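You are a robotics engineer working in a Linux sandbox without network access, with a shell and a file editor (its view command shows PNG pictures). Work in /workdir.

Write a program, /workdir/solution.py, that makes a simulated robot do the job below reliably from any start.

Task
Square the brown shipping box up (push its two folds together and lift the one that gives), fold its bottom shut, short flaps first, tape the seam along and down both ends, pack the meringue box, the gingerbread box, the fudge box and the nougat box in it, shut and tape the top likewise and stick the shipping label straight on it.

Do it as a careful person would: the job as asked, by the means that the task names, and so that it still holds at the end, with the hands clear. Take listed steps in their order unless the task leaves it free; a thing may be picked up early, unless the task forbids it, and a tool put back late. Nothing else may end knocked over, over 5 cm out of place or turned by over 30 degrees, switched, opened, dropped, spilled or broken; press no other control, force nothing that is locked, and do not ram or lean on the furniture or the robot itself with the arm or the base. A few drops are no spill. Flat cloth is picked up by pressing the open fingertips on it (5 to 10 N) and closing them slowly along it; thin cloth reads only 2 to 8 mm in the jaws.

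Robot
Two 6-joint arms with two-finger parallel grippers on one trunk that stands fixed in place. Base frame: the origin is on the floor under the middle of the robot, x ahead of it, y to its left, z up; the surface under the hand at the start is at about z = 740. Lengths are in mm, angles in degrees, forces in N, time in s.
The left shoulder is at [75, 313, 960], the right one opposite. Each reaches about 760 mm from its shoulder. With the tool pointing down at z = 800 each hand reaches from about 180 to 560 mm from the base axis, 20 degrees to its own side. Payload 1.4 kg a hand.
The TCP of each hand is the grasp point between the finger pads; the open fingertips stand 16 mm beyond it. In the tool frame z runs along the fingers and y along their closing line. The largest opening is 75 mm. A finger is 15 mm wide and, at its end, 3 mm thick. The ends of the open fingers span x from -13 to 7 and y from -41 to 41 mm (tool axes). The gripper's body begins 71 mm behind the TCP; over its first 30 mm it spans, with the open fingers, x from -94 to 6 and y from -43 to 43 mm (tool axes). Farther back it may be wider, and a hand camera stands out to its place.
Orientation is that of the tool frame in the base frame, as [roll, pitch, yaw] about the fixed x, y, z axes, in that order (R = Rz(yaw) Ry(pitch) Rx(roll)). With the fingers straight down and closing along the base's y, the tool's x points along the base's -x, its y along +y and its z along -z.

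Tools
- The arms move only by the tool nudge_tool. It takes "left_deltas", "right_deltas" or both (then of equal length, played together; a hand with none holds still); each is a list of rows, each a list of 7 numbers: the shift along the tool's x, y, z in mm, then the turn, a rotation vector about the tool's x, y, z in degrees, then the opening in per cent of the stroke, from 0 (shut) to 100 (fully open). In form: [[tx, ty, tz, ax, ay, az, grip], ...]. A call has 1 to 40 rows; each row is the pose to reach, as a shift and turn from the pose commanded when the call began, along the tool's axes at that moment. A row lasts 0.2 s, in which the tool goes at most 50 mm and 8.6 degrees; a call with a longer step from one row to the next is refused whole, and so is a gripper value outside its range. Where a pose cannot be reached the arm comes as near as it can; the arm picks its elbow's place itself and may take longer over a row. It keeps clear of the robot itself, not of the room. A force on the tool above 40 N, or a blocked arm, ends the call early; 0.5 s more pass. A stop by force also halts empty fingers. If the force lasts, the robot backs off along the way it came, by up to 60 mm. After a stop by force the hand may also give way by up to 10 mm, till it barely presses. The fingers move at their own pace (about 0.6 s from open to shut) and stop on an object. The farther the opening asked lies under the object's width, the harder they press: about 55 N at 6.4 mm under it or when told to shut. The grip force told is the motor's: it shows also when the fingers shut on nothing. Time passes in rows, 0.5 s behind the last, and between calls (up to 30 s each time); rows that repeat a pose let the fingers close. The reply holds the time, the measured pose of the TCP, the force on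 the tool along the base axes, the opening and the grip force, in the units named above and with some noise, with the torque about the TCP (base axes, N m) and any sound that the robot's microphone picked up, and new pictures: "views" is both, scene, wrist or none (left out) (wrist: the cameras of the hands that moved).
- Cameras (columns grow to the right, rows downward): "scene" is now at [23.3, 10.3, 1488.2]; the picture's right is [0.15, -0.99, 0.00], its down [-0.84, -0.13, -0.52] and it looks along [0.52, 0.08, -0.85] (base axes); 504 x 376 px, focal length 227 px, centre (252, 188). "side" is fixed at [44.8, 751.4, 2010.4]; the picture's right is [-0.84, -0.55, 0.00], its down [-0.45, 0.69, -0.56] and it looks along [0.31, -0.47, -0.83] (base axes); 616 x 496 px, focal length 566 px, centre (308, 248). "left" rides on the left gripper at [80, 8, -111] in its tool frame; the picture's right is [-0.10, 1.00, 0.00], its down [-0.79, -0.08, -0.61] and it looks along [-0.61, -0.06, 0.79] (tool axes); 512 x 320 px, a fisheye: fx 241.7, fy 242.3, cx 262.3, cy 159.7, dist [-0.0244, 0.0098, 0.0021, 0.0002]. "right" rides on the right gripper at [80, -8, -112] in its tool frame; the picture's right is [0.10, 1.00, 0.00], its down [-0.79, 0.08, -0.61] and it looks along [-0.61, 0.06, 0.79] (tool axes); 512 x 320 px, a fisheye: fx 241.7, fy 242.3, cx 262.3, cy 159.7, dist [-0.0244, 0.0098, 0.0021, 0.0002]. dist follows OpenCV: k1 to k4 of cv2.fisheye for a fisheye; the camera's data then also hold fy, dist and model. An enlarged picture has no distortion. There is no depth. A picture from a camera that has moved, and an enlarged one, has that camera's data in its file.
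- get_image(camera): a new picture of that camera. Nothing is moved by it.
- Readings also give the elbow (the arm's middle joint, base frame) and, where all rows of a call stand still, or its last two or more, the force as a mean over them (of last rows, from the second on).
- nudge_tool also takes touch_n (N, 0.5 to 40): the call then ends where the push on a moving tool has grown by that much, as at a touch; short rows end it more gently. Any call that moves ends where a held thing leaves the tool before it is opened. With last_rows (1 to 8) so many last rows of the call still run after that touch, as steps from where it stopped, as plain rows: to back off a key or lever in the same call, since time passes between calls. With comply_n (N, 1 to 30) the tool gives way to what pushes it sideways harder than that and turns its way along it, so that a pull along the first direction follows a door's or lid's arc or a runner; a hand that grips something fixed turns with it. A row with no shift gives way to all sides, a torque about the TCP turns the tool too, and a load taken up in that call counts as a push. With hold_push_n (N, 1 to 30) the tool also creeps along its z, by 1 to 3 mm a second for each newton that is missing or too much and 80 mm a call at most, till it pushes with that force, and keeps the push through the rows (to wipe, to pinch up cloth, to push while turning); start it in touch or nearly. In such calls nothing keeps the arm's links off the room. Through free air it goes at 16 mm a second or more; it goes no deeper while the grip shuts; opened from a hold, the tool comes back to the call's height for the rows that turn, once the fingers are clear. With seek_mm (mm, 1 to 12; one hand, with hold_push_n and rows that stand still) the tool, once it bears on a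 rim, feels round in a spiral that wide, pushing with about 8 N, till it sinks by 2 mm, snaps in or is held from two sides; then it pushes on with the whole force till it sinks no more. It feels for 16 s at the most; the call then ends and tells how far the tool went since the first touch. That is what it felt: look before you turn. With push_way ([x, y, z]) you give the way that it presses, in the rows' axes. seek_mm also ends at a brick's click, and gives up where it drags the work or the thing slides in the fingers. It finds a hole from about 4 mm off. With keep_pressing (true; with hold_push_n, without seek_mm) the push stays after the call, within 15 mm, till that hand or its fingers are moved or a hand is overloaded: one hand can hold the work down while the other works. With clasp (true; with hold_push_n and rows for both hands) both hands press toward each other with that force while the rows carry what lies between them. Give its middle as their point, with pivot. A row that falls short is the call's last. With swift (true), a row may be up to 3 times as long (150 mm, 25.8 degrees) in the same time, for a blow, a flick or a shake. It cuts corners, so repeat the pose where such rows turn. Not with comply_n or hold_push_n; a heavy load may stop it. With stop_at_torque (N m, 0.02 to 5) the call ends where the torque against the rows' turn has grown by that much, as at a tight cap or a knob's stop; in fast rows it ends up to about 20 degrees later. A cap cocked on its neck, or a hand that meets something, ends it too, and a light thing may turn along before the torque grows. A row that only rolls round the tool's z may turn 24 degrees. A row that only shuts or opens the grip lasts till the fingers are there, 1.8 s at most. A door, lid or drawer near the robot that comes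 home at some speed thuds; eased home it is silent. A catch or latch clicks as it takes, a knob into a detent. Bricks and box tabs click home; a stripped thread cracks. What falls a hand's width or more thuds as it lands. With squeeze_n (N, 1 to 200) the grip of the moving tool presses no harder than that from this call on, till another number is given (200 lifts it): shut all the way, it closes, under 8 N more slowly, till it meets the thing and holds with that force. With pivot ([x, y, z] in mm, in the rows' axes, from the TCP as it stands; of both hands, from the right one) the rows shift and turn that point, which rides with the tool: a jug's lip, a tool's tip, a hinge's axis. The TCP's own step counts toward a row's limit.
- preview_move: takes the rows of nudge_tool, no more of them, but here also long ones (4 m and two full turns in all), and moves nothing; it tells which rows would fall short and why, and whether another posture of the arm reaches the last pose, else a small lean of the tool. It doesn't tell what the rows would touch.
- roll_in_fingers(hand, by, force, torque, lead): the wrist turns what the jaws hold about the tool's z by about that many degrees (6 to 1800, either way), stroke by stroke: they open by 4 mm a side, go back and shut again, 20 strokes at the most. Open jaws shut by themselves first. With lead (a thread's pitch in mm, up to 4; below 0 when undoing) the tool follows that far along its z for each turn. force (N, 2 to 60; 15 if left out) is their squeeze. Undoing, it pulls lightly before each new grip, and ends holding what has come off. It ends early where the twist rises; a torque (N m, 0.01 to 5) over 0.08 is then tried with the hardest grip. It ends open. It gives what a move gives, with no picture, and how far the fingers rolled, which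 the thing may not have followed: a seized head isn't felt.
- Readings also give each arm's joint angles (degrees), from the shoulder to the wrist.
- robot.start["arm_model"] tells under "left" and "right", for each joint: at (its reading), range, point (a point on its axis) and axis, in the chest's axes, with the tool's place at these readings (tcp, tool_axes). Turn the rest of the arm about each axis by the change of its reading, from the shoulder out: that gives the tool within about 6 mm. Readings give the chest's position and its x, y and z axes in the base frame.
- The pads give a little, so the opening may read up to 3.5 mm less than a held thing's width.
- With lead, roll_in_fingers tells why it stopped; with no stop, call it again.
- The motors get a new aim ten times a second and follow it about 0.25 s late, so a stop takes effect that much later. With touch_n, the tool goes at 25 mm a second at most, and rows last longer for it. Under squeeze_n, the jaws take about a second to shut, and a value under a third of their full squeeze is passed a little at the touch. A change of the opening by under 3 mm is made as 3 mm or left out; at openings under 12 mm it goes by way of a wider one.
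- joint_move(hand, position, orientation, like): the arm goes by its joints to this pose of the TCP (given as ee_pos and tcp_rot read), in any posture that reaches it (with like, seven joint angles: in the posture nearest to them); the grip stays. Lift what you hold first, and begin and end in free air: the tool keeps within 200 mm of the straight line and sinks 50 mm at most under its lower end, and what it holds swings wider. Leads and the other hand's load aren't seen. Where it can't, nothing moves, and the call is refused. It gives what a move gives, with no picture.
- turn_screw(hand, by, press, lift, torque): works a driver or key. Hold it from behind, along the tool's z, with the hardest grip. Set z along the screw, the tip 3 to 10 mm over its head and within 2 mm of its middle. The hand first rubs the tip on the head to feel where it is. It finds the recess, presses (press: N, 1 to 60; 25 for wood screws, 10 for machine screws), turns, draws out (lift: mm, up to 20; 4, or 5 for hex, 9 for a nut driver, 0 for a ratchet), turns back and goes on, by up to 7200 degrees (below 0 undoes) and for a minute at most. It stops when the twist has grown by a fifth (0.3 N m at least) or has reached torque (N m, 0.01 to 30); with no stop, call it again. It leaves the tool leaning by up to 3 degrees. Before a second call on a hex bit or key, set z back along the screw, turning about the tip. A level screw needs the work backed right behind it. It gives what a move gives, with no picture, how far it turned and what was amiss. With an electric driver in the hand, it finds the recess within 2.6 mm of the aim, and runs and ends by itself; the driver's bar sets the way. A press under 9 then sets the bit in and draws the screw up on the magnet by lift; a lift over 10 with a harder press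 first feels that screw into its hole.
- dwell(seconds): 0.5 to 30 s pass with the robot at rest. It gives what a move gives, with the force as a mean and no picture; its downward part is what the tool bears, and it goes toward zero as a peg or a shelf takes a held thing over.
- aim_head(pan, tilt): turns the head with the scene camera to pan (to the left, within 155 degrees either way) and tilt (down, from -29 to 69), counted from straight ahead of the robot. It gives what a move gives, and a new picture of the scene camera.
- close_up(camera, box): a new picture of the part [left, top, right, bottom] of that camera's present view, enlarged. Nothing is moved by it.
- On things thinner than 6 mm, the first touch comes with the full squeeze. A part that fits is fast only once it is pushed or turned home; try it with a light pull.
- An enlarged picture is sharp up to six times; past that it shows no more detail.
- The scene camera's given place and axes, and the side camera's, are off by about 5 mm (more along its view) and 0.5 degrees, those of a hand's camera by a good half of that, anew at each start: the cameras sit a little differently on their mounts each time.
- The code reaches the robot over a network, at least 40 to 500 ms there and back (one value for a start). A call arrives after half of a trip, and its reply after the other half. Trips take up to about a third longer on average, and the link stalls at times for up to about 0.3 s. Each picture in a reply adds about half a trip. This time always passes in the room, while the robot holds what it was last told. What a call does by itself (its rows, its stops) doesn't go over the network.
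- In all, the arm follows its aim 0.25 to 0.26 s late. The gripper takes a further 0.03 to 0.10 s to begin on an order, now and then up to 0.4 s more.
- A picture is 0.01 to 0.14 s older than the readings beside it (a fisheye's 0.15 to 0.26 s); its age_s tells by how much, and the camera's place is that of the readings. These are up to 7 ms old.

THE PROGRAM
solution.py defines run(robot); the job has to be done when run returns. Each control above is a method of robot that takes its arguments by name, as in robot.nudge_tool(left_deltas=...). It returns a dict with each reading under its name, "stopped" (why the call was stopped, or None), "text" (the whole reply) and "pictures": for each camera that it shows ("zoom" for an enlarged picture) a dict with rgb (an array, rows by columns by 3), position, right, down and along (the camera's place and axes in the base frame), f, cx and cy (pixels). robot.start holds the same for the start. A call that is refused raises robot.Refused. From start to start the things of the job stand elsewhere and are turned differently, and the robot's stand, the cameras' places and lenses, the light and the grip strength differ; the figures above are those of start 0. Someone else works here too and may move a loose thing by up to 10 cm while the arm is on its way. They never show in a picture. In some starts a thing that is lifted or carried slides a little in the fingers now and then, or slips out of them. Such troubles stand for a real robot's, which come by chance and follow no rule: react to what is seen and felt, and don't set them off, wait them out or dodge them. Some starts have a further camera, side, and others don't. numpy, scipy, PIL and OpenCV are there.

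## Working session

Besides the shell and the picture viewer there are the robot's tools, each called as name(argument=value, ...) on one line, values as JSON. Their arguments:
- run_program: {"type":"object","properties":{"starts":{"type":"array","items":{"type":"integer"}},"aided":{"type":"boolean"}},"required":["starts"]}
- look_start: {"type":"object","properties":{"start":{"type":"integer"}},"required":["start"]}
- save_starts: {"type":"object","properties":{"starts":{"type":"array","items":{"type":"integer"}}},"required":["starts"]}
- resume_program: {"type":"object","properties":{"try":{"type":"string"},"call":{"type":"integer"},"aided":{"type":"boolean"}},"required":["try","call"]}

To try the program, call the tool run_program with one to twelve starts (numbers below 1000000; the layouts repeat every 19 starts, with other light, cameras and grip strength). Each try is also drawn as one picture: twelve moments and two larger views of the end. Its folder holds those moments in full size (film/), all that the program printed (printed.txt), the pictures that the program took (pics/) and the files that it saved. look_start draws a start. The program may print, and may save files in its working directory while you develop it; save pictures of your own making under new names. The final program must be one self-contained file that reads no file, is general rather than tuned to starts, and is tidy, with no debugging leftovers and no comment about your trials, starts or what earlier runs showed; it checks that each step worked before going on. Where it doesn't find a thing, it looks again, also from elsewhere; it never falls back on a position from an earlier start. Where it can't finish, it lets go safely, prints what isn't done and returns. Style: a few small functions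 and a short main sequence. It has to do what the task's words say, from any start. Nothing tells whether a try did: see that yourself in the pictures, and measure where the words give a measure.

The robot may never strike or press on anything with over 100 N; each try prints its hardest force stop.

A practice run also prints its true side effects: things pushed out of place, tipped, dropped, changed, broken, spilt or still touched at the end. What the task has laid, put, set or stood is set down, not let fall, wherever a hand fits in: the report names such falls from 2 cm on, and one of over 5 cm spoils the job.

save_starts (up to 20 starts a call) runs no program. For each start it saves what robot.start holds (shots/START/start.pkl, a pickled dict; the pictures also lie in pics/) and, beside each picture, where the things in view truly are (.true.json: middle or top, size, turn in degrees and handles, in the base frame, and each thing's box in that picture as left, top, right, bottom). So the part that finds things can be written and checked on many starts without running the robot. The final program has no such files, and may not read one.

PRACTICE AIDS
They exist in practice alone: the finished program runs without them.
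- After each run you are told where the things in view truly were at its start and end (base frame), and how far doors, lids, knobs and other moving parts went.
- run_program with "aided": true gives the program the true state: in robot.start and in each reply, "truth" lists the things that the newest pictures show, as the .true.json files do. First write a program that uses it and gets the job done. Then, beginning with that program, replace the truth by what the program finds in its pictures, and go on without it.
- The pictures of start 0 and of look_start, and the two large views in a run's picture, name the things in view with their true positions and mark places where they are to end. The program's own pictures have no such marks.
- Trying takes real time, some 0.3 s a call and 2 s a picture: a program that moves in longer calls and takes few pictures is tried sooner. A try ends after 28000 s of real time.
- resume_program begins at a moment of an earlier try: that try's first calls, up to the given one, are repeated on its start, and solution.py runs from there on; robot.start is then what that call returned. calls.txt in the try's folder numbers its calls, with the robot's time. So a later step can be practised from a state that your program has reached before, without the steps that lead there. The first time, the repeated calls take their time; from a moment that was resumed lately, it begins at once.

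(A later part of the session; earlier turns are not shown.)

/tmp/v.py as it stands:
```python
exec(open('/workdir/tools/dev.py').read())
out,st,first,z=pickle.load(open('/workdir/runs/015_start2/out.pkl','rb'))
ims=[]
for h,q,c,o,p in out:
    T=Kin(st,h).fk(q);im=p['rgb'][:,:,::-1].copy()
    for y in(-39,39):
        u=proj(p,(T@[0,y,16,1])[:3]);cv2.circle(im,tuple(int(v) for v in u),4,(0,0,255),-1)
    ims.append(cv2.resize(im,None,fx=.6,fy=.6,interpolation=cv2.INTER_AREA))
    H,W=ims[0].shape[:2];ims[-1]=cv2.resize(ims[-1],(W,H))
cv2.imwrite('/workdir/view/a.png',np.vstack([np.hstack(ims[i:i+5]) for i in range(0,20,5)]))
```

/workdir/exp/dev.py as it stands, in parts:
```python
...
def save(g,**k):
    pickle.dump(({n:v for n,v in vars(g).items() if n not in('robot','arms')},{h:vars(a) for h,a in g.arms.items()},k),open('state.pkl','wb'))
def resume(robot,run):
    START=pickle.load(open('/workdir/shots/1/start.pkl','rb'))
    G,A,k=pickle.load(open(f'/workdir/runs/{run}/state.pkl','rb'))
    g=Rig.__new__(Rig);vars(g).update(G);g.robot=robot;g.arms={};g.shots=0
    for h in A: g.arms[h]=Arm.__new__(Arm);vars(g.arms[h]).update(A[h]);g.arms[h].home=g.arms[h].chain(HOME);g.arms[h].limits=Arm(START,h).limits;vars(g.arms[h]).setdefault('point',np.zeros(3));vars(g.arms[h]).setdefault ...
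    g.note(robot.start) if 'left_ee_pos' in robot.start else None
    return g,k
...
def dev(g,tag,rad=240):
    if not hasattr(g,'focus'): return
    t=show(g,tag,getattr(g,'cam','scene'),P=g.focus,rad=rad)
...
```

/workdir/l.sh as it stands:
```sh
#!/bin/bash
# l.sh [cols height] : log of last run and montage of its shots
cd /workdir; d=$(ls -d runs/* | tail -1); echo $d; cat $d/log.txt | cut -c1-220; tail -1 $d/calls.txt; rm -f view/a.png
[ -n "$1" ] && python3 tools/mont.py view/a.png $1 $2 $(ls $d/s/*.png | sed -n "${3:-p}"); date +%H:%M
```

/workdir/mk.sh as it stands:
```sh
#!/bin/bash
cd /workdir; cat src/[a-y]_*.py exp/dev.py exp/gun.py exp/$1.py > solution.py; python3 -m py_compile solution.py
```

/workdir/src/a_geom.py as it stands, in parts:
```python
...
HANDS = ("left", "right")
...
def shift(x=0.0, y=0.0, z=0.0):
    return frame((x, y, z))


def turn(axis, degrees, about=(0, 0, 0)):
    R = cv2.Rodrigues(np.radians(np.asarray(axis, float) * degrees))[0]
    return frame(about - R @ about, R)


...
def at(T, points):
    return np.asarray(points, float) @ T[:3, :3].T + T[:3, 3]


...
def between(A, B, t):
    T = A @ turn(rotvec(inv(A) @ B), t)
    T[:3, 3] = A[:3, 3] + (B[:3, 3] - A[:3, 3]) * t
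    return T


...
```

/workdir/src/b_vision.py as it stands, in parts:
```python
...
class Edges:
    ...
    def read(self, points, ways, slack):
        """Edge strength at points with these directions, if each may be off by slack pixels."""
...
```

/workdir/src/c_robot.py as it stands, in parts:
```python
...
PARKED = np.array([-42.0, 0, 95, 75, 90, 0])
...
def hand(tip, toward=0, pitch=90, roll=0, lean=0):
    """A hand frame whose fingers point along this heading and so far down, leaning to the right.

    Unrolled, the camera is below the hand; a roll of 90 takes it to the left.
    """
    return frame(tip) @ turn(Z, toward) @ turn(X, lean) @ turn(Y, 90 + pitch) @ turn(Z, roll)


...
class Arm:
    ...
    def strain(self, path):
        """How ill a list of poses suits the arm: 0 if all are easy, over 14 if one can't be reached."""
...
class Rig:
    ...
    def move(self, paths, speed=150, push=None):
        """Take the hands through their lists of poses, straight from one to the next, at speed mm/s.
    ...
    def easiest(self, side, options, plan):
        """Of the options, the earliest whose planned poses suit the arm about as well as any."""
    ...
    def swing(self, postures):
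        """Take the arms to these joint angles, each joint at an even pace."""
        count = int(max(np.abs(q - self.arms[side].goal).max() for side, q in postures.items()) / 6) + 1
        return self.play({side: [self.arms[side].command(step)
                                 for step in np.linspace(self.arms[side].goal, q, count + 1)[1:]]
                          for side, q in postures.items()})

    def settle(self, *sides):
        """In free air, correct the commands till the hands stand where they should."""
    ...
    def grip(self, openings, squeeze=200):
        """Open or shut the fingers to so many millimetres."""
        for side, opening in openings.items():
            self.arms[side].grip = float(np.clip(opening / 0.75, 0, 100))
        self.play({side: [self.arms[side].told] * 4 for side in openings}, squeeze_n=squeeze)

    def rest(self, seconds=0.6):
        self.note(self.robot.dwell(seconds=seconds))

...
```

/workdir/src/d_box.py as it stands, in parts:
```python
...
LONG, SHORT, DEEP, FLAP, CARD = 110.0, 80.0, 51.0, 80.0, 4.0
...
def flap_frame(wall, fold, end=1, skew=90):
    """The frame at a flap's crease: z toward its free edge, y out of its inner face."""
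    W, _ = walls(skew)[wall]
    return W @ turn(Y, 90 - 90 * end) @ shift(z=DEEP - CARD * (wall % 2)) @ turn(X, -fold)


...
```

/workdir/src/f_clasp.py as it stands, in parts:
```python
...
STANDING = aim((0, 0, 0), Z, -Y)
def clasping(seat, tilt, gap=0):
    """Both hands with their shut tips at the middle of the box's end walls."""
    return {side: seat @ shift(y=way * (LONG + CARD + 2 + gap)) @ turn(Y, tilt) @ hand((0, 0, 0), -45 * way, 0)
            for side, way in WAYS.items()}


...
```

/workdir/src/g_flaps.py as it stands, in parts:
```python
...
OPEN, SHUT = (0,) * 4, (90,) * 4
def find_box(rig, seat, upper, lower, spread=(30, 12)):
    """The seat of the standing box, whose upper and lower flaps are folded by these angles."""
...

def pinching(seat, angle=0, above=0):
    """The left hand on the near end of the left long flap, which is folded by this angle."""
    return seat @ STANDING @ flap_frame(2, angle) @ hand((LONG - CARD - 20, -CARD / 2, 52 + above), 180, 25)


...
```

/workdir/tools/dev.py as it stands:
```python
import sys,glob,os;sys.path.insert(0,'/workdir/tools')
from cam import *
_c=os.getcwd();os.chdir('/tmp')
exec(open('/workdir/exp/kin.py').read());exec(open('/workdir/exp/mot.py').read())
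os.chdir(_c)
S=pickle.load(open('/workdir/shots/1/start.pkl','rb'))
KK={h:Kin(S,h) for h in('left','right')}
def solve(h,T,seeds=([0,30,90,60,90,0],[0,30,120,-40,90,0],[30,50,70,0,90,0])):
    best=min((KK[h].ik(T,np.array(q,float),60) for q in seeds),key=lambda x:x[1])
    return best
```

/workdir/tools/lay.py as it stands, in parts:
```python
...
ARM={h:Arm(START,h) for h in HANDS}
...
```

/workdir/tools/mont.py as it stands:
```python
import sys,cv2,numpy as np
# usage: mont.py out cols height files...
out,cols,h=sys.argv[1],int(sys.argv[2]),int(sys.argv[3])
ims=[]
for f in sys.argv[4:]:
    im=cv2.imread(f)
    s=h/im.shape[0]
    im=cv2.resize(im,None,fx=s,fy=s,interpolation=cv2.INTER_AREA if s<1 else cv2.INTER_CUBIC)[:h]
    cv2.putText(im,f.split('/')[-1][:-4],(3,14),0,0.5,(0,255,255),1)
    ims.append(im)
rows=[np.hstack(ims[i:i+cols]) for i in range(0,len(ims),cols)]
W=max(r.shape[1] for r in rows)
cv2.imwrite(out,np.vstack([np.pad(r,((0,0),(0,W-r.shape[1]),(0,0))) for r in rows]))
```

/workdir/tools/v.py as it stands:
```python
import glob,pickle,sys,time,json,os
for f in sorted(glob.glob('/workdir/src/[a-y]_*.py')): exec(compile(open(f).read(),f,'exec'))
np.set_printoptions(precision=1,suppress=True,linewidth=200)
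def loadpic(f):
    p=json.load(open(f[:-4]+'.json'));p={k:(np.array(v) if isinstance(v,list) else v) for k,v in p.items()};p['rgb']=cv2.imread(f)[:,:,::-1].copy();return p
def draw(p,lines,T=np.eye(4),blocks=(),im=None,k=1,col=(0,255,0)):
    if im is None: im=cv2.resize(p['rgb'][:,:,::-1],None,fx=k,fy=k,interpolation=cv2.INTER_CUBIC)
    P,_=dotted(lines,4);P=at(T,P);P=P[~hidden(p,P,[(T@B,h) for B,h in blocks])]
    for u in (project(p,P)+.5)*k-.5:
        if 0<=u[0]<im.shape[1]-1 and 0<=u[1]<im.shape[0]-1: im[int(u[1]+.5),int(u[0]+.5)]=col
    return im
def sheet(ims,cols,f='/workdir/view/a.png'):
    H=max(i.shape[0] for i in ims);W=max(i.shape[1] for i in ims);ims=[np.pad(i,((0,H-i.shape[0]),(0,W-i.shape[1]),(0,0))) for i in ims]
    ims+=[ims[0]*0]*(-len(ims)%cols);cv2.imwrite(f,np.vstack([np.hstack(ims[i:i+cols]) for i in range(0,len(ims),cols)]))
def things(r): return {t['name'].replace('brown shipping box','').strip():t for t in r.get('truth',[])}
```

View /workdir/view/a.png

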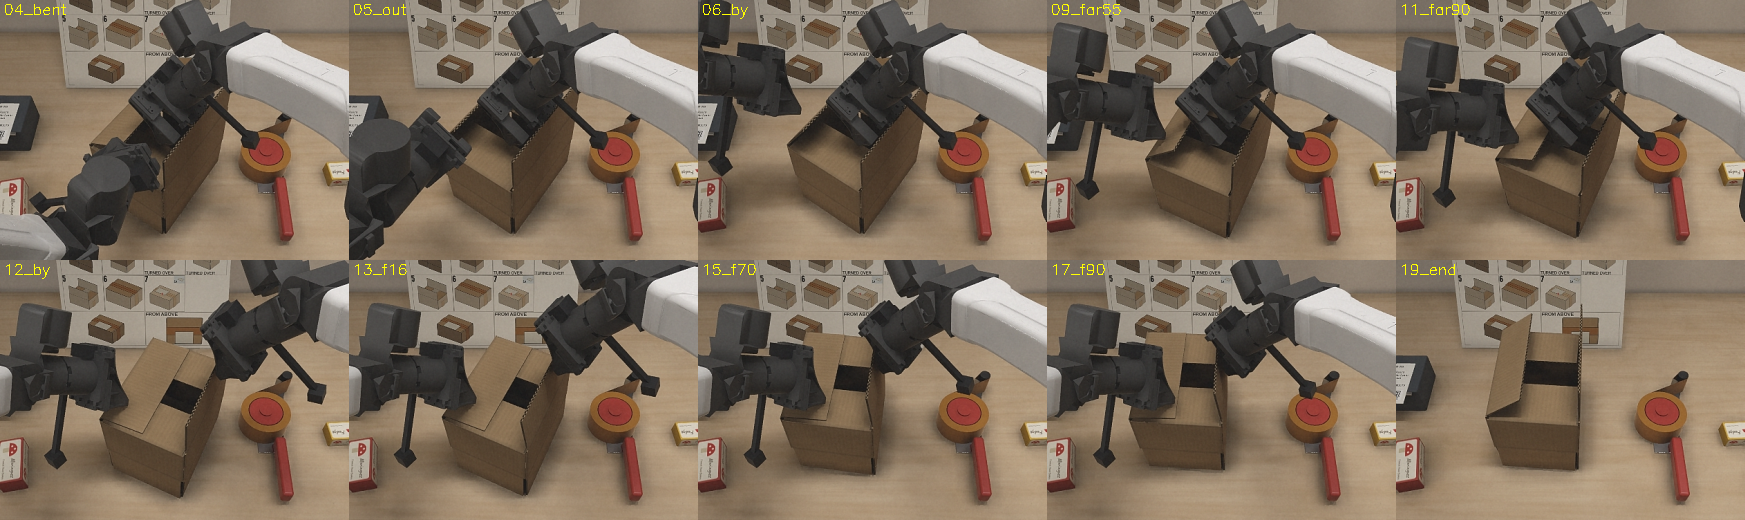

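```bash
cd /workdir; cat exp/e25.py; cut -c1-200 runs/052_start1/log.txt; echo; cut -c1-200 runs/064_start1/log.txt; cat tools/lay.py; cat /tmp/s5.py | head -40
```

```text
def bend(rig, seat, wall, let_go=None):
    way = 1 if wall == 0 else -1
    def pinch(angle, back=0):
        return seat @ STANDING @ flap_frame(wall, angle) @ hand((-way*(LONG - CARD - 30), -CARD / 2, 52), 90 - 90 * way, 20) @ shift(z=-back)
    log('strain',rig.arms['left'].strain([pinch(a) for a in (0,40,78)]))
    rig.grip({"left": 36})
    rig.move({"left": [pinch(0, 90), pinch(0, 45)]})
    rig.settle("left");dev(rig,'by')
    rig.move({"left": pinch(0)}, speed=50)
    rig.settle("left")
    rig.grip({"left": 0});dev(rig,'pinch')
    for a in (0,15,30,50,65,78):
        rig.move({"left": pinch(a)}, speed=60, push={"left": -6 * Z})
        st(rig,'left');dev(rig,'f%d'%a)
    if let_go: let_go()
    rig.rest(12);dev(rig,'held')
    rig.move({"left": [pinch(60), pinch(47)]}, speed=60, push={"left": np.zeros(3)})
    rig.grip({"left": 30});dev(rig,'open')
    rig.move({"left": pinch(47, 90)}, speed=80)
def run(robot):
    g,k=resume(robot,'048_start1');g.focus=np.array([465,0,930.]);g.cam='scene'
    seat=k['seat']
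    g.grip({'right':75})
    H=seat@hand((-28,0,DEEP-10),0,62)
    g.move({'right':[shift(z=110)@H,shift(z=45)@H]});g.settle('right')
    g.move({'right':H},speed=40,push={'right':-1.5*Z});dev(g,'hold')
    def off():
        g.move({'right':[shift(z=60)@H,shift(z=100)@H@shift(z=-30)]},push={'right':np.zeros(3)});g.swing({'right':PARKED})
    bend(g,seat,2,off)
    bend(g,seat,0)
    g.swing({h:PARKED for h in HANDS});dev(g,'end')
    seat=find_box(g,seat,(47,88,47,88),OPEN);save(g,seat=seat)
hold | bw=90 lbf=88 lw=90 rbf=89 rw=90 | in [478.0, 6.0, 916.0] -70.0 | box [401.0, -21.0, 871.0] 90 | tips [252.  471.8 999.1] [437.6  -9.4 921. ]
strain 6.461824463480241
by | bw=90 lbf=88 lw=90 rbf=89 rw=90 | in [478.0, 6.0, 916.0] -70.0 | box [401.0, -21.0, 871.0] 90 | tips [504.6 141.4 988.7] [439.1  -8.5 921.1]
pinch | bw=90 lbf=88 lw=90 rbf=88 rw=90 | in [479.0, 6.0, 916.0] -71.0 | box [402.0, -21.0, 871.0] 90 | tips [518.  100.6 973.8] [439.5  -8.2 921.6]
 l goal [518.9 101.8 974. ] is [-0.6 -0.8 -1.5] told [-20.3   2.9 -49.1] F [-1.6  0.8  8.1]
f0 | bw=90 lbf=88 lw=90 rbf=88 rw=90 | in [479.0, 6.0, 916.0] -71.0 | box [402.0, -21.0, 871.0] 90 | tips [518.3 101.  972.5] [439.8  -7.9 921.8]
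 l goal [506.1  97.5 972.8] is [ 0.2  0.2 -1.5] told [-15.4   6.3 -38.4] F [7.1 1.  7.5]
f15 | bbf=14 bw=90 lbf=88 lw=90 rbf=88 rw=90 | in [479.0, 6.0, 916.0] -71.0 | box [402.0, -21.0, 871.0] 90 | tips [506.2  97.7 971.3] [440.2  -7.7 921.9]
 l goal [494.   93.3 968.1] is [-0.4 -0.  -1.6] told [-18.8   6.9 -42.6] F [4.9 1.3 6.6]
f30 | bbf=29 bw=90 lbf=88 lw=90 rbf=88 rw=90 | in [479.0, 6.0, 916.0] -71.0 | box [402.0, -21.0, 871.0] 90 | tips [493.6  93.3 966.5] [440.2  -7.7 921.9]
 l goal [480.5  88.7 957. ] is [-1.6  0.2 -3.4] told [-22.    7.9 -60.7] F [-1.5  2.6 10.3]
f50 | bbf=50 bw=90 lbf=88 lw=90 rbf=88 rw=90 | in [479.0, 6.0, 916.0] -71.0 | box [402.0, -21.0, 871.0] 90 | tips [478.9  88.9 953.6] [440.7  -7.7 921.6]
 l goal [473.1  86.2 945.8] is [-1.   0.2 -3.7] told [-20.7   7.7 -62. ] F [1.5 2.4 8.4]
f65 | bbf=65 bw=90 ftf=-1 lbf=88 lw=90 rbf=88 rw=90 | in [480.0, 7.0, 916.0] -71.0 | box [403.0, -20.0, 871.0] 90 | tips [472.2  86.4 942.2] [441.3  -7.2 921.9]
 l goal [469.2  84.9 934.8] is [-1.4  0.4 -4. ] told [-17.8   6.6 -61.3] F [2.2 1.3 7.9]
f78 | bbf=78 bw=90 lbf=89 lw=90 rbf=89 rw=90 | in [480.0, 6.0, 916.0] -71.0 | box [403.0, -20.0, 871.0] 90 | tips [467.8  85.3 930.8] [441.3  -7.2 921.9]
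held | bbf=79 btf=1 bw=90 lbf=89 lw=90 rbf=89 | in [479.0, 6.0, 916.0] -71.0 | box [402.0, -21.0, 871.0] 90 | tips [467.1  85.2 929.8] [ 248.4 -496.  1005.5]
open | bbf=46 btf=2 bw=91 lbf=86 lw=89 rbf=88 rw=89 | in [481.0, 5.0, 916.0] -71.0 | box [404.0, -22.0, 871.0] 90 | tips [483.2  86.9 957.1] [ 248.1 -495.6 1005.5]
strain 7.191646676030786
by | bbf=46 bw=91 lbf=86 lw=89 rbf=88 rw=89 | in [481.0, 5.0, 916.0] -71.0 | box [404.0, -22.0, 871.0] 90 | tips [349.9  89.3 989.3] [ 248.2 -495.5 1005.6]
pinch | bbf=46 bw=91 lbf=86 lw=89 rbf=88 rw=89 | in [480.0, 5.0, 916.0] -71.0 | box [403.0, -22.0, 872.0] 90 | tips [363.9  48.4 973.8] [ 248.  -495.2 1005.1]
 l goal [363.7  48.8 974. ] is [ 0.1  0.5 -2.5] told [-12.8   8.3 -25.2] F [ 1.3 -0.1 -0.2]
f0 | bbf=46 bw=91 lbf=86 lw=89 rbf=88 rw=89 | in [480.0, 5.0, 916.0] -71.0 | box [403.0, -22.0, 872.0] 90 | tips [363.8  49.2 971.6] [ 247.6 -495.6 1005.1]
 l goal [376.5  53.1 972.8] is [ 1.   0.2 -2.3] told [-10.1   6.9 -27.9] F [-7.   0.6  3.2]
f15 | bbf=44 bw=91 fbf=13 lbf=86 lw=89 rbf=87 rw=89 | in [481.0, 3.0, 916.0] -71.0 | box [404.0, -24.0, 871.0] 90 | tips [377.5  53.4 970.5] [ 247.6 -495.6 1005.1]
 l goal [388.5  57.3 968.1] is [ 1.1 -0.4 -2.7] told [ -5.2   5.5 -24.5] F [-6.4 -0.8  4. ]
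f30 | bbf=44 bw=91 fbf=28 lbf=86 lw=89 rbf=87 rw=89 | in [482.0, 3.0, 916.0] -71.0 | box [405.0, -24.0, 871.0] 90 | tips [389.6  56.9 965.3] [ 247.6 -495.6 1005.1]
 l goal [402.1  61.9 957. ] is [ 1.  -1.3 -2.5] told [  3.2   3.3 -21.3] F [-6.9 -0.1  5.4]
f50 | bbf=44 bw=90 fbf=48 lbf=87 lw=90 rbf=87 rw=90 | in [482.0, 2.0, 916.0] -70.0 | box [405.0, -25.0, 872.0] 90 | tips [403.1  60.6 954.5] [ 247.3 -495.3 1005.1]
 l goal [409.4  64.4 945.8] is [ 1.4 -1.7 -2.5] told [  5.7   1.7 -20.4] F [-8.7 -0.2  5.4]
f65 | bbf=44 btf=1 bw=90 fbf=63 lbf=88 lw=90 rbf=88 | in [483.0, 2.0, 916.0] -70.0 | box [406.0, -25.0, 871.0] 90 | tips [410.8  62.7 943.3] [ 247.3 -495.3 1005.1]
 l goal [413.3  65.7 934.8] is [ 0.8 -1.6 -2.9] told [ -3.3   1.5 -23.9] F [1.5 1.4 6.9]
f78 | bbf=44 bw=90 fbf=77 lbf=89 lw=90 rbf=89 | in [482.0, 2.0, 916.0] -70.0 | box [405.0, -25.0, 871.0] 90 | tips [414.1  64.2 931.9] [ 247.2 -495.3 1005.1]
held | bbf=44 bw=90 fbf=77 lbf=89 lw=90 rbf=89 | in [482.0, 2.0, 916.0] -70.0 | box [405.0, -25.0, 872.0] 90 | tips [414.1  64.7 931.7] [ 247.8 -495.4 1005.1]
open | bbf=44 bw=91 fbf=45 lbf=87 lw=89 rbf=87 rw=89 | in [481.0, 4.0, 916.0] -70.0 | box [404.0, -23.0, 871.0] 90 | tips [400.   61.2 955.4] [ 247.4 -495.1 1005.1]
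end |  | in [481.0, 4.0, 916.0] -70.0 | box [404.0, -23.0, 871.0] 90 | tips [ 257.2  472.4 1000.8] [ 247.4 -495.1 1005.1]
box 90 [468.8   0.4 871. ] 18.4 0.53
box 86 [469.9  -3.3 871. ] 19.3 0.48
box 94 [468.    4.8 871. ] 18.9 0.43

pinch | btf=1 bw=90 lbf=81 lw=90 rbf=81 rw=90 | in [478.0, 7.0, 916.0] -71.0 | box [401.0, -20.0, 871.0] 90 | tips [518.2 107.5 971.1] [ 245.6 -497.2 1001.6]
moved | bbf=-2 btf=1 bw=92 lbf=81 lw=88 rbf=81 rw=88 | in [486.0, 34.0, 920.0] -33.0 | box [442.0, -33.0, 872.0] 87 | tips [456.  139.1 981.3] [ 244.7 -497.6 1001.2]
UNREACH 1 right 2 [ 32.4  48.   23.7  85.7  81.7 -19.6]
UNREACH 2 right 21 [ 34.   54.3  13.7  89.3  80.5 -23.1]
UNREACH 3 right 9 [ 34.   56.3  13.7  87.4  80.5 -23.1]
hold | bw=92 ftf=1 lbf=90 lw=88 rbf=90 rw=88 | in [484.0, 33.0, 917.0] -33.0 | box [440.0, -34.0, 871.0] 89 | tips [454.9 139.1 974.6] [461.   -0.9 920.2]
bent | bbf=68 bw=92 fbf=-15 ftf=-1 lbf=90 lw=88 rbf=89 rw=88 | in [489.0, 32.0, 917.0] -33.0 | box [444.0, -36.0, 871.0] 89 | tips [429.9  97.8 939.8] [464.1   2.4 920.7]
open | bbf=39 bw=92 fbf=-4 lbf=84 lw=88 rbf=88 rw=88 | in [488.0, 30.0, 916.0] -34.0 | box [442.0, -38.0, 871.0] 90 | tips [ 431.4   97.7 1093. ] [ 246.5 -498.5 1009.5]
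pinch | bbf=39 bw=92 fbf=-1 lbf=83 lw=88 rbf=88 rw=88 | in [487.0, 30.0, 916.0] -33.0 | box [442.0, -38.0, 871.0] 90 | tips [369.1  -2.  973.8] [ 246.2 -498.1 1009.5]
bent | bbf=32 bw=90 fbf=49 lbf=87 lw=90 rbf=87 rw=90 | in [520.0, 43.0, 946.0] -31.0 | box [478.0, -35.0, 920.0] 102 | tips [418.1  49.8 973.2] [ 246.3 -498.1 1009.1]
open | bbf=33 bw=90 fbf=27 lbf=85 lw=90 rbf=86 rw=90 | in [491.0, 32.0, 916.0] -40.0 | box [438.0, -30.0, 871.0] 90 | tips [ 397.    34.5 1093.3] [ 245.7 -498.1 1009.1]
end | lw=90 | in [491.0, 32.0, 916.0] -40.0 | box [438.0, -30.0, 871.0] 90 | tips [260.8 478.3 998.6] [ 245.8 -498.  1009.1]
box 90 [478.5  28.4 871. ] 49.3 0.43
box 86 [479.2  27.2 871. ] 50.3 0.37
box 94 [479.   27.7 871. ] 48.1 0.34
exec(open('/workdir/tools/v.py').read())
def log(*a): pass
FL={0:(466,5,-29),1:(478,100,0),2:(366,55,7),3:(444,-25,11),4:(378,-50,0),5:(374,-71,28),6:(359,-114,-29),7:(514,104,-13),8:(426,-157,13),9:(438,53,-34),10:(271,66,8),11:(428,50,0),12:(447,-40,16),13:(347,32,-1),14:(466,-9,17),15:(428,50,0),16:(486,-31,-4),17:(469,-58,16),18:(378,50,0)}
def truth(n):
    T={}
    for f in glob.glob(f'/workdir/shots/{n}/pics/*.true.json'):
        d=json.load(open(f))
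        for t in (d if isinstance(d,list) else d['things']): T[t['name']]=t
    return T
START=pickle.load(open('/workdir/shots/1/start.pkl','rb'))
ARM={h:Arm(START,h) for h in HANDS}
def bench(n): return shift(*FL[n][:2],TABLE)@turn(Z,FL[n][2])
exec(open('/workdir/tools/lay.py').read())
def gun_at(S,s,z,e): return S@frame((s,0,z),np.array([[-cos(e),0,-sin(e)],[-sin(e),0,cos(e)],[0,1,0]]).T)@frame(-ROLLER)
B=hand((45,0,-10),0,85,180)
t=np.linspace(0,1,8)[:,None]
def balls(a,T):
    q,_=a.solve(T);P=a.chain(q)[1]
    L=[(P[i]+(P[i+1]-P[i])*t,r) for i,r in ((1,42),(2,40),(3,42),(4,42))]+[(at(T,np.array([0,0,-186])+t*(0,0,80)),40),(at(T,np.array([0,0,-135])+t*(90,0,0)),22),
       (at(T,[(-70,0,-90),(-30,0,-80),(-40,30,-85),(-40,-30,-85)]),32),(at(T,[(-20,0,-40)]),22),(at(T,[(0,0,-12)]),10)]
    return np.vstack([np.c_[p,np.full(len(p),r)] for p,r in L])
def gunballs(G): return np.c_[at(G,[ROLL,(50,0,0),(0,0,0),(-50,0,0),(190,-10,0),ROLLER]),[58,20,20,20,32,28]]
def clear(A,Bb): return (np.linalg.norm(A[:,None,:3]-Bb[:,:3],axis=2)-A[:,3:]-Bb[:,3]).min()
if __name__=='__main__':
 for x,y,yaw in ((469,0,19),(469,-60,19),(469,-120,19),(480,-60,35),(480,-120,35),(480,-120,50),(450,-120,5)):
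  seat=shift(x,y,871)@turn(Z,yaw);S=seat@shift(z=55)@turn(Z,90)
  HS=[]
  for tx,ty in ((65,80),(65,30),(65,-20)):
    for tw in (0,-30,-60,-90,-120):
     for p in (45,60,75,90):
      for r in (0,-45,45,-90,90):
       H=seat@hand((tx,ty,55),tw,p,r);s=ARM['left'].strain([H,shift(z=40)@H])
       if s<6: HS.append((balls(ARM['left'],H),(tx,ty,tw,p,r)))
  print(x,y,yaw,len(HS))
  for e in (0,15,30,45,58):
    G=[gun_at(S,126,z,e) for z in (5,-60)];R=np.vstack([balls(ARM['right'],g@B) for g in G]+[gunballs(g) for g in G])
    res=sorted([(round(clear(L,R)),k) for L,k in HS])[::-1]
    print('  e',e,'strain',round(ARM['right'].strain([g@B for g in G])),res[:3])
```

```bash
cd /workdir
python3 - <<'E'
s=open('src/g_flaps.py').read()
a=s.index("def pinching")
s=s[:a]+'''def pinching(seat, wall, angle=0, out=0):
    """The left hand on the left end of a long flap that is folded by this angle."""
    return (seat @ STANDING @ flap_frame(wall, angle)
            @ hand(((wall - 1) * (LONG - CARD - 22 + out), -CARD / 2, 52 + out / 2), 90 * wall, 22))


def pinch(rig, seat, wall):
    rig.grip({"left": 36})
    rig.move({"left": [pinching(seat, wall, out=out) for out in (70, 40)]})
    rig.settle("left")
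    rig.move({"left": pinching(seat, wall)}, speed=50)
    rig.settle("left")
    rig.grip({"left": 0})
    dev(rig, "pinch")


def drag(rig, seat, spot):
    """Take the box to its spot by the pinched far flap."""
    rig.move({"left": [shift(z=10) @ pinching(between(seat, spot, t), 2) for t in np.linspace(0, 1, 5)]}, speed=50)
    rig.settle("left")
    rig.move({"left": pinching(spot, 2)}, speed=30)
    dev(rig, "moved")


def bend(rig, seat, wall):
    """Roll the pinched flap in as far as the arm allows; returns that angle."""
    angle = rig.easiest("left", (78, 72, 66, 60), lambda angle: pinching(seat, wall, angle))
    rig.move({"left": [pinching(seat, wall, a) for a in np.linspace(0, angle, 6)]}, speed=60, push={"left": -5 * Z})
    dev(rig, "bent")
    return angle


def unpinch(rig, seat, wall, angle):
    rig.move({"left": [pinching(seat, wall, a) for a in (angle + 10, angle)]}, speed=60, push={"left": np.zeros(3)})
    rig.grip({"left": 28})
    rig.move({"left": [pinching(seat, wall, angle, 45), pinching(seat, wall, 0, 70)]}, speed=100)
    dev(rig, "out")


def fold_long(rig, seat):
    """Crease both long flaps. The short ones would jam them, so they are held down meanwhile."""
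    def presser(angle, gap=0):
        return seat @ hand(at(STANDING @ flap_frame(2, angle), (-12, -CARD - 2 - gap, 55)), 0, 52)

    holder = seat @ hand((-18, 0, DEEP - 10), 0, 57)
    rig.grip({"right": 75})
    rig.move({"right": [shift(z=30) @ holder @ shift(z=-130), shift(z=10) @ holder @ shift(z=-40)]})
    rig.settle("right")
    rig.move({"right": holder}, speed=40, push={"right": -1.5 * Z})
    dev(rig, "hold")
    angle = bend(rig, seat, 2)
    rig.move({"right": [shift(z=40) @ holder @ shift(z=-30), shift(z=35) @ presser(angle)]}, push={"right": np.zeros(3)})
    rig.move({"right": presser(angle)}, speed=40)
    rig.move({"right": presser(angle)}, push={"right": -3 * Z})
    dev(rig, "over")
    unpinch(rig, seat, 2, angle - 10)
    rig.move({"right": presser(90)}, speed=40, push={"right": -8 * Z})
    dev(rig, "flat")
    pinch(rig, seat, 0)
    angle = bend(rig, seat, 0)
    rig.rest(8)
    rig.move({"right": [presser(70), presser(52, 5), shift(z=70) @ presser(52, 5)]}, speed=60, push={"right": np.zeros(3)})
    dev(rig, "rightoff")
    unpinch(rig, seat, 0, 0.6 * angle)
'''
open('src/g_flaps.py','w').write(s)
E
cat > exp/e33.py <<'E'
def run(robot):
    g,k=resume(robot,'048_start1');g.focus=np.array([465,0,930.]);g.cam='scene'
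    spot=shift(480,25,871)@turn(Z,57)
    pinch(g,k['seat'],2);drag(g,k['seat'],spot);fold_long(g,spot)
    g.swing({h:PARKED for h in HANDS});dev(g,'end')
    seat=find_box(g,spot,(45,88,53,88),OPEN);save(g,seat=seat)
E
./mk.sh e33
python3 - <<'E'
exec(open('/workdir/tools/lay.py').read())
a=ARM['left']
for z in (871,795):
  for y in (25,-40,-110):
    for yaw in (57,48):
      seat=shift(480,y,z)@turn(Z,yaw)
      print(z,y,yaw,[[round(a.strain(pinching(seat,w,an))) for an in (0,60,66,72,78)] for w in (2,0)],[round(a.strain(pinching(seat,w,0,70))) for w in (2,0)])
E
```

```text
871 25 57 [[0, 0, 0, 0, 5], [0, 0, 0, 0, 5]] [0, 43]
871 25 48 [[0, 0, 0, 0, 9], [0, 0, 0, 0, 0]] [0, 22]
871 -40 57 [[0, 0, 0, 0, 0], [0, 0, 0, 0, 3]] [0, 43]
871 -40 48 [[0, 0, 0, 0, 2], [0, 0, 0, 0, 0]] [0, 22]
871 -110 57 [[0, 0, 0, 0, 0], [0, 0, 0, 0, 0]] [0, 43]
871 -110 48 [[0, 0, 0, 0, 0], [0, 0, 0, 0, 0]] [0, 22]
795 25 57 [[0, 5, 12, 19, 26], [0, 5, 12, 19, 26]] [0, 43]
795 25 48 [[0, 9, 17, 24, 31], [0, 0, 4, 11, 18]] [0, 22]
795 -40 57 [[0, 0, 1, 7, 14], [0, 2, 9, 15, 21]] [0, 43]
795 -40 48 [[0, 1, 7, 14, 20], [0, 0, 4, 10, 16]] [0, 22]
795 -110 57 [[0, 0, 0, 0, 2], [0, 0, 2, 8, 14]] [0, 43]
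795 -110 48 [[0, 0, 0, 2, 8], [0, 0, 0, 5, 11]] [0, 22]
```

resume_program(try="048_start1", call=214, aided=true)

```text
start 1: the program ran to its end; ended at 537 s after 62 calls; force stops 0; side effects: none; picture: runs/068_start1/film.png
truly, at the start (base frame, mm): meringue box middle [409.0, 337.0, 761.0], turned -169.0 degrees; brown shipping box inside top [433.0, 180.0, 823.0], turned -90.0 degrees; gingerbread box middle [401.0, 509.0, 757.0], turned -46.0 degrees; fudge box middle [491.0, -370.0, 755.0], turned 93.0 degrees; nougat box middle [379.0, -408.0, 754.0], turned 130.0 degrees; shipping label middle [583.0, 400.0, 815.0], turned -90.0 degrees; short toadstool stem middle [448.0, -570.0, 777.0], turned -90.0 degrees; tall toadstool stem middle [498.0, -620.0, 788.0], turned -90.0 degrees; chocolate fir middle [548.0, -570.0, 795.0], turned -90.0 degrees; red tape gun middle [486.0, -204.0, 769.0], turned -2.0 degrees; short toadstool stem middle [448.0, -670.0, 777.0], turned -90.0 degrees; chocolate fir middle [548.0, -620.0, 795.0], turned -90.0 degrees; cake pillar middle [598.0, -570.0, 801.0], turned -90.0 degrees; drying block middle [523.0, -645.0, 754.0], turned -90.0 degrees; chocolate fir middle [548.0, -670.0, 795.0], turned -90.0 degrees; cake pillar middle [598.0, -620.0, 801.0], turned -90.0 degrees
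truly, at the end (base frame, mm): brown shipping box middle [433.0, -65.0, 871.0], turned -33.0 degrees; meringue box middle [409.0, 338.0, 761.0], turned -168.0 degrees; brown shipping box inside top [477.0, 3.0, 916.0], turned -33.0 degrees; gingerbread box middle [401.0, 509.0, 757.0], turned -46.0 degrees; fudge box middle [491.0, -370.0, 755.0], turned 93.0 degrees; nougat box middle [379.0, -408.0, 754.0], turned 130.0 degrees; shipping label middle [583.0, 400.0, 815.0], turned -90.0 degrees; short toadstool stem middle [448.0, -570.0, 777.0], turned -90.0 degrees; short toadstool stem middle [448.0, -670.0, 777.0], turned -90.0 degrees; tall toadstool stem middle [498.0, -620.0, 788.0], turned -90.0 degrees; chocolate fir middle [548.0, -570.0, 795.0], turned -90.0 degrees; chocolate fir middle [548.0, -620.0, 795.0], turned -90.0 degrees; drying block middle [523.0, -645.0, 754.0], turned -90.0 degrees; chocolate fir middle [548.0, -670.0, 795.0], turned -90.0 degrees; cake pillar middle [598.0, -570.0, 801.0], turned -90.0 degrees; cake pillar middle [598.0, -620.0, 801.0], turned -90.0 degrees
truly, parts that move: brown shipping box left bottom flap turns from 90 (shut) to 0 (open) degrees: 80.8 at the start, 80.7 to 90.2 on the way, 84.3 at the end; brown shipping box back bottom flap turns from 90 (shut) to 0 (open) degrees: 0.4 at the start, -1.1 to 71.7 on the way, 38.9 at the end; brown shipping box left wall turns from 90 (shut) to 0 (open) degrees: 89.9 at the start, 87.6 to 89.9 on the way, 88.5 at the end; brown shipping box back wall turns from 90 (shut) to 0 (open) degrees: 90.1 at the start, 90.1 to 92.4 on the way, 91.5 at the end; brown shipping box front bottom flap turns from 90 (shut) to 0 (open) degrees: 0.5 at the start, -3.6 to 6.3 on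 the way, 1.3 at the end; brown shipping box left top flap turns from 90 (shut) to 0 (open) degrees: 0 at the start, 0 to 0 on the way, 0 at the end; brown shipping box right bottom flap turns from 90 (shut) to 0 (open) degrees: 80.9 at the start, 80.6 to 89.1 on the way, 87.8 at the end; brown shipping box back top flap turns from 90 (shut) to 0 (open) degrees: 1.1 at the start, -0.3 to 1.1 on the way, 0.8 at the end
```

```bash
cd /workdir; ./l.sh 5 260 '4,13p' | cut -c1-170
```

```text
runs/068_start1
pinch | btf=1 bw=90 lbf=81 lw=90 rbf=81 rw=90 | in [479.0, 8.0, 916.0] -71.0 | box [402.0, -19.0, 871.0] 90 | tips [516.3 109.8 974.5] [ 245.6 -497.2 1001.6]
moved | btf=1 bw=92 lbf=81 lw=88 rbf=81 rw=88 | in [488.0, 33.0, 918.0] -33.0 | box [444.0, -36.0, 872.0] 89 | tips [453.7 139.  977.4] [ 244.4 -497.4 1000.7]
hold | bbf=1 bw=92 ftf=1 lbf=86 lw=88 rbf=84 rw=88 | in [490.0, 32.0, 916.0] -33.0 | box [445.0, -36.0, 871.0] 90 | tips [453.6 139.2 975.9] [469.8   6.3 925.6]
easiest left 72 0.5
bent | bbf=71 bw=92 fbf=1 ftf=1 lbf=90 lw=88 rbf=89 rw=88 | in [492.0, 29.0, 916.0] -33.0 | box [448.0, -40.0, 871.0] 90 | tips [425.1  95.8 938.4] [473.1   7.8 919.9]
UNREACH 1 right 5 [ 34.   60.9  13.7  73.1  77.1 -21.1]
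over | bbf=72 btf=1 bw=92 lbf=88 lw=88 rbf=89 rw=88 | in [492.0, 29.0, 916.0] -33.0 | box [448.0, -40.0, 871.0] 90 | tips [424.8  96.5 937.3] [504.   41.9 956.8]
out | bbf=43 btf=1 bw=92 lbf=85 lw=88 rbf=88 rw=88 | in [472.0, 6.0, 916.0] -32.0 | box [428.0, -64.0, 871.0] 90 | tips [ 399.6  178.6 1015.5] [503.4  44.6 956.6]
flat | bbf=54 bw=92 fbf=6 lbf=86 lw=88 rbf=88 rw=88 | in [467.0, -1.0, 916.0] -32.0 | box [424.0, -70.0, 871.0] 90 | tips [ 396.9  175.2 1014.9] [503.7  40.9 937.6]
pinch | bbf=54 bw=92 fbf=6 lbf=86 lw=88 rbf=88 rw=88 | in [467.0, -2.0, 916.0] -32.0 | box [424.0, -71.0, 871.0] 90 | tips [365.5   0.4 975.7] [504.3  40.5 937.8]
easiest left 72 0.5
bent | bbf=54 bw=92 fbf=6 lbf=88 lw=88 rbf=88 rw=88 | in [467.0, -2.0, 916.0] -32.0 | box [424.0, -71.0, 871.0] 90 | tips [380.3  42.7 923.2] [504.4  40.5 937.4]
UNREACH 2 right 9 [ 34.6  63.1  13.7  70.9  77.4 -20.6]
UNREACH 3 right 15 [ 34.6  61.9  13.7  72.   77.4 -20.6]
rightoff | bbf=41 bw=92 fbf=1 lbf=88 lw=88 rbf=88 rw=88 | in [470.0, 1.0, 916.0] -31.0 | box [428.0, -69.0, 871.0] 90 | tips [381.2  44.9 923.4] [ 487.4   36.  1051.7]
out | bbf=39 btf=1 bw=92 fbf=1 lbf=84 lw=88 rbf=88 rw=88 | in [477.0, 3.0, 916.0] -33.0 | box [433.0, -65.0, 871.0] 90 | tips [ 306.1   35.6 1010.6] [ 485.1   35.3 1043.4
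end |  | in [477.0, 3.0, 916.0] -33.0 | box [433.0, -65.0, 871.0] 90 | tips [ 260.1  478.8 1000.3] [ 255.5 -505.  1008.9]
box 90 [467.4  -1.8 871. ] 57.2 0.32
box 86 [466.   -1.4 871. ] 57.3 0.35
box 94 [466.   -2.7 871. ] 54.8 0.27
276 537.0 s close_up
10:58
```

View /workdir/view/a.png

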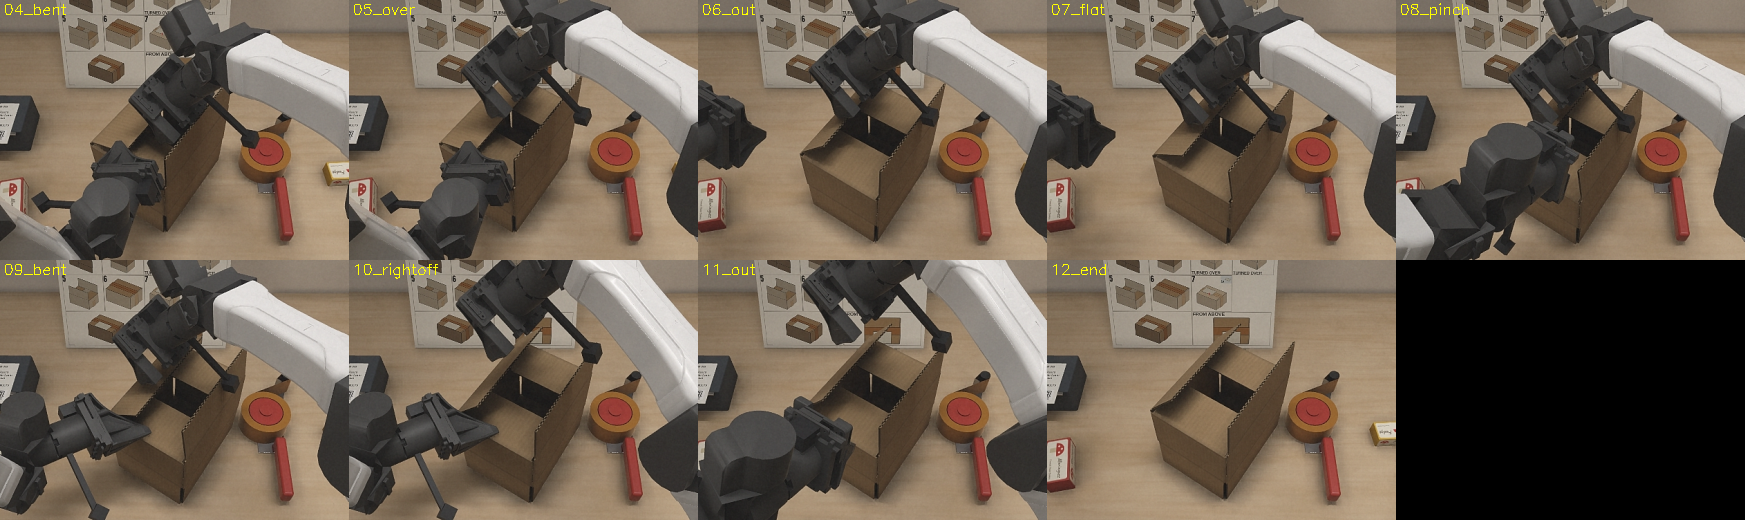

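```bash
cd /workdir
cat > /tmp/f1.py <<'E'
exec(open('/workdir/tools/lay.py').read())
L,R=ARM['left'],ARM['right']
def best(a,opts): return round(min(a.strain(o) for o in opts))
for z in (871,795):
 for x in (440,465):
  for y in (25,-40,-110):
    row=[]
    for yaw in (20,30,40):
      seat=shift(x,y,z)@turn(Z,yaw)
      mx=[max([an for an in range(50,82,4) if L.strain([pinching(seat,w,an)])<9]+[0]) for w in (2,0)]
      o=[round(L.strain([pinching(seat,w,0,k) for k in (0,50)])) for w in (2,0)]
      pr=round(R.strain([seat@hand((15,-10,DEEP+h),0,56) for h in (4,60)]+[seat@hand((-18,0,DEEP+40),0,57)@shift(z=-100)]))
      sh=[best(a,[[seat@hand((0,w*yy,DEEP+h),0,p,lean=-w*26) for yy,h in ((132,100),(60,0),(70,-42))] for p in (50,55,60,68,75)]) for a,w in ((L,1),(R,-1))]
      row.append(f"{mx} out{o} pr{pr} sh{sh}")
    print(z,x,y,' | '.join(row))
print('clasp')
for y in (25,-40,-110):
  for yaw in (57,50,40,30):
    print(y,yaw,[(t,[round(ARM[h].strain([clasping(shift(480 if yaw>45 else 445,y,z)@turn(Z,yaw),t,g)[h] for z,g in ((828,22),(900,0),(960,22))])) for h in HANDS]) for t in (20,35,50,65,80)])
E
python3 /tmp/f1.py
```

```text
871 440 25 [74, 70] out[0, 0] pr0 sh[0, 0] | [74, 78] out[0, 0] pr0 sh[0, 0] | [74, 78] out[0, 25] pr0 sh[0, 0]
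871 440 -40 [78, 78] out[0, 0] pr0 sh[0, 0] | [74, 78] out[0, 0] pr0 sh[0, 0] | [78, 78] out[0, 25] pr0 sh[0, 0]
871 440 -110 [78, 78] out[0, 0] pr0 sh[0, 0] | [78, 78] out[0, 0] pr0 sh[0, 0] | [78, 78] out[0, 25] pr0 sh[0, 0]
871 465 25 [78, 70] out[0, 0] pr0 sh[0, 0] | [74, 78] out[0, 0] pr0 sh[0, 0] | [74, 78] out[0, 0] pr0 sh[0, 0]
871 465 -40 [78, 78] out[0, 0] pr0 sh[0, 0] | [78, 78] out[0, 0] pr0 sh[0, 0] | [78, 78] out[0, 0] pr0 sh[0, 0]
871 465 -110 [78, 78] out[0, 0] pr0 sh[0, 0] | [78, 78] out[0, 0] pr0 sh[0, 0] | [78, 78] out[0, 0] pr0 sh[0, 11]
795 440 25 [58, 70] out[0, 0] pr0 sh[0, 0] | [54, 78] out[0, 1] pr0 sh[0, 0] | [54, 70] out[0, 28] pr0 sh[0, 0]
795 440 -40 [62, 78] out[0, 0] pr0 sh[0, 0] | [58, 78] out[0, 0] pr0 sh[0, 0] | [58, 70] out[0, 25] pr0 sh[0, 0]
795 440 -110 [66, 78] out[0, 0] pr0 sh[0, 0] | [66, 78] out[0, 0] pr0 sh[0, 0] | [70, 74] out[0, 25] pr0 sh[0, 0]
795 465 25 [62, 70] out[0, 0] pr0 sh[0, 0] | [58, 78] out[0, 0] pr0 sh[0, 0] | [54, 74] out[0, 0] pr0 sh[0, 0]
795 465 -40 [62, 78] out[0, 0] pr0 sh[0, 0] | [62, 78] out[0, 0] pr0 sh[0, 0] | [62, 74] out[0, 0] pr0 sh[0, 0]
795 465 -110 [70, 78] out[0, 0] pr0 sh[0, 0] | [70, 78] out[0, 0] pr0 sh[0, 0] | [70, 78] out[0, 0] pr0 sh[0, 0]
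clasp
25 57 [(20, [18, 141]), (35, [10, 159]), (50, [0, 189]), (65, [0, 224]), (80, [0, 260])]
25 50 [(20, [12, 65]), (35, [1, 105]), (50, [0, 147]), (65, [0, 189]), (80, [0, 230])]
25 40 [(20, [48, 0]), (35, [24, 0]), (50, [4, 48]), (65, [0, 101]), (80, [0, 150])]
25 30 [(20, [29, 0]), (35, [8, 0]), (50, [1, 0]), (65, [0, 42]), (80, [0, 98])]
-40 57 [(20, [18, 170]), (35, [10, 173]), (50, [0, 194]), (65, [0, 221]), (80, [0, 252])]
-40 50 [(20, [11, 114]), (35, [1, 128]), (50, [0, 157]), (65, [0, 190]), (80, [0, 225])]
-40 40 [(20, [30, 2]), (35, [16, 15]), (50, [0, 65]), (65, [0, 109]), (80, [0, 150])]
-40 30 [(20, [16, 0]), (35, [0, 0]), (50, [0, 3]), (65, [0, 54]), (80, [0, 103])]
-110 57 [(20, [18, 192]), (35, [10, 190]), (50, [0, 203]), (65, [0, 224]), (80, [0, 248])]
-110 50 [(20, [11, 152]), (35, [1, 153]), (50, [0, 171]), (65, [0, 197]), (80, [0, 225])]
-110 40 [(20, [28, 49]), (35, [16, 61]), (50, [0, 89]), (65, [0, 122]), (80, [0, 156])]
-110 30 [(20, [2, 2]), (35, [0, 4]), (50, [0, 25]), (65, [0, 74]), (80, [0, 115])]
```

```bash
cd /workdir; python3 - <<'E'
s=open('src/g_flaps.py').read()
a=s.index("def pinching")
s=s[:a]+'''def pinching(seat, wall, angle=0, out=0, above=0):
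    """The left hand on the left end of a long flap that is folded by this angle."""
    return (seat @ STANDING @ flap_frame(wall, angle)
            @ hand(((wall - 1) * (LONG - CARD - 22 + out), -CARD / 2, 52 + above), 90 * wall, 22))


def bend(rig, seat, wall):
    """Pinch a long flap and roll it in as far as the arm allows; returns that angle."""
    rig.grip({"left": 36})
    rig.move({"left": [pinching(seat, wall, 0, 15, above) for above in (110, 50)]})
    rig.settle("left")
    rig.move({"left": pinching(seat, wall)}, speed=50)
    rig.settle("left")
    rig.grip({"left": 0})
    dev(rig, "pinch")
    angle = next((a for a in range(78, 54, -4) if rig.arms["left"].strain(pinching(seat, wall, a)) < 9), 54)
    rig.move({"left": [pinching(seat, wall, a) for a in np.linspace(0, angle, 6)]}, speed=60, push={"left": -5 * Z})
    dev(rig, "bent")
    return angle


def unpinch(rig, seat, wall, angle):
    rig.move({"left": pinching(seat, wall, angle)}, speed=60, push={"left": np.zeros(3)})
    rig.grip({"left": 26})
    rig.move({"left": [pinching(seat, wall, angle, 32, 12), shift(z=60) @ pinching(seat, wall, angle / 2, 35, 20)]},
             speed=100)
    dev(rig, "out")


def fold_long(rig, seat, spot):
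    """Crease both long flaps and drag the box to its spot. The short ones would jam them, so they are kept down."""
    def presser(angle, gap=0):
        return seat @ hand(at(STANDING @ flap_frame(2, angle), (-10, -CARD - 2 - gap, 63)), 0, 55)

    holder, free = seat @ hand((-18, 0, DEEP - 10), 0, 57), np.zeros(3)
    rig.grip({"right": 75})
    rig.move({"right": [shift(z=30) @ holder @ shift(z=-130), shift(z=10) @ holder @ shift(z=-40)]})
    rig.settle("right")
    rig.move({"right": holder}, speed=40, push={"right": -2.5 * Z})
    dev(rig, "hold")
    angle = bend(rig, seat, 2)
    rig.move({"right": [shift(z=50) @ holder @ shift(z=-25), shift(z=20) @ presser(angle)]}, push={"right": free})
    rig.settle("right")
    rig.move({"right": presser(angle)}, speed=40)
    rig.move({"right": presser(angle), "left": pinching(seat, 2, angle)}, push={"right": -7 * Z, "left": free})
    dev(rig, "over")
    unpinch(rig, seat, 2, angle)
    rig.move({"right": presser(90)}, speed=40, push={"right": -8 * Z})
    dev(rig, "flat")
    angle = bend(rig, seat, 0)
    rig.move({"right": [presser(70), presser(52, 5), shift(z=50) @ presser(52, 5) @ shift(z=-60)]}, speed=60,
             push={"right": free})
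    dev(rig, "rightoff")
    rig.rest(8)
    rig.move({"left": [shift(z=12) @ pinching(between(seat, spot, t), 0, 0.6 * angle) for t in np.linspace(0, 1, 5)]},
             speed=50, push={"left": free})
    rig.settle("left")
    dev(rig, "moved")
    unpinch(rig, spot, 0, 0.6 * angle)
'''
open('src/g_flaps.py','w').write(s)
E
cat > exp/e33.py <<'E'
def run(robot):
    g,k=resume(robot,'048_start1');g.focus=np.array([465,0,930.]);g.cam='scene'
    spot=shift(480,25,871)@turn(Z,55)
    fold_long(g,k['seat'],spot)
    g.swing({h:PARKED for h in HANDS});dev(g,'end')
    seat=find_box(g,spot,(45,88,53,88),OPEN);save(g,seat=seat)
E
./mk.sh e33
```

```text
(no output)
```

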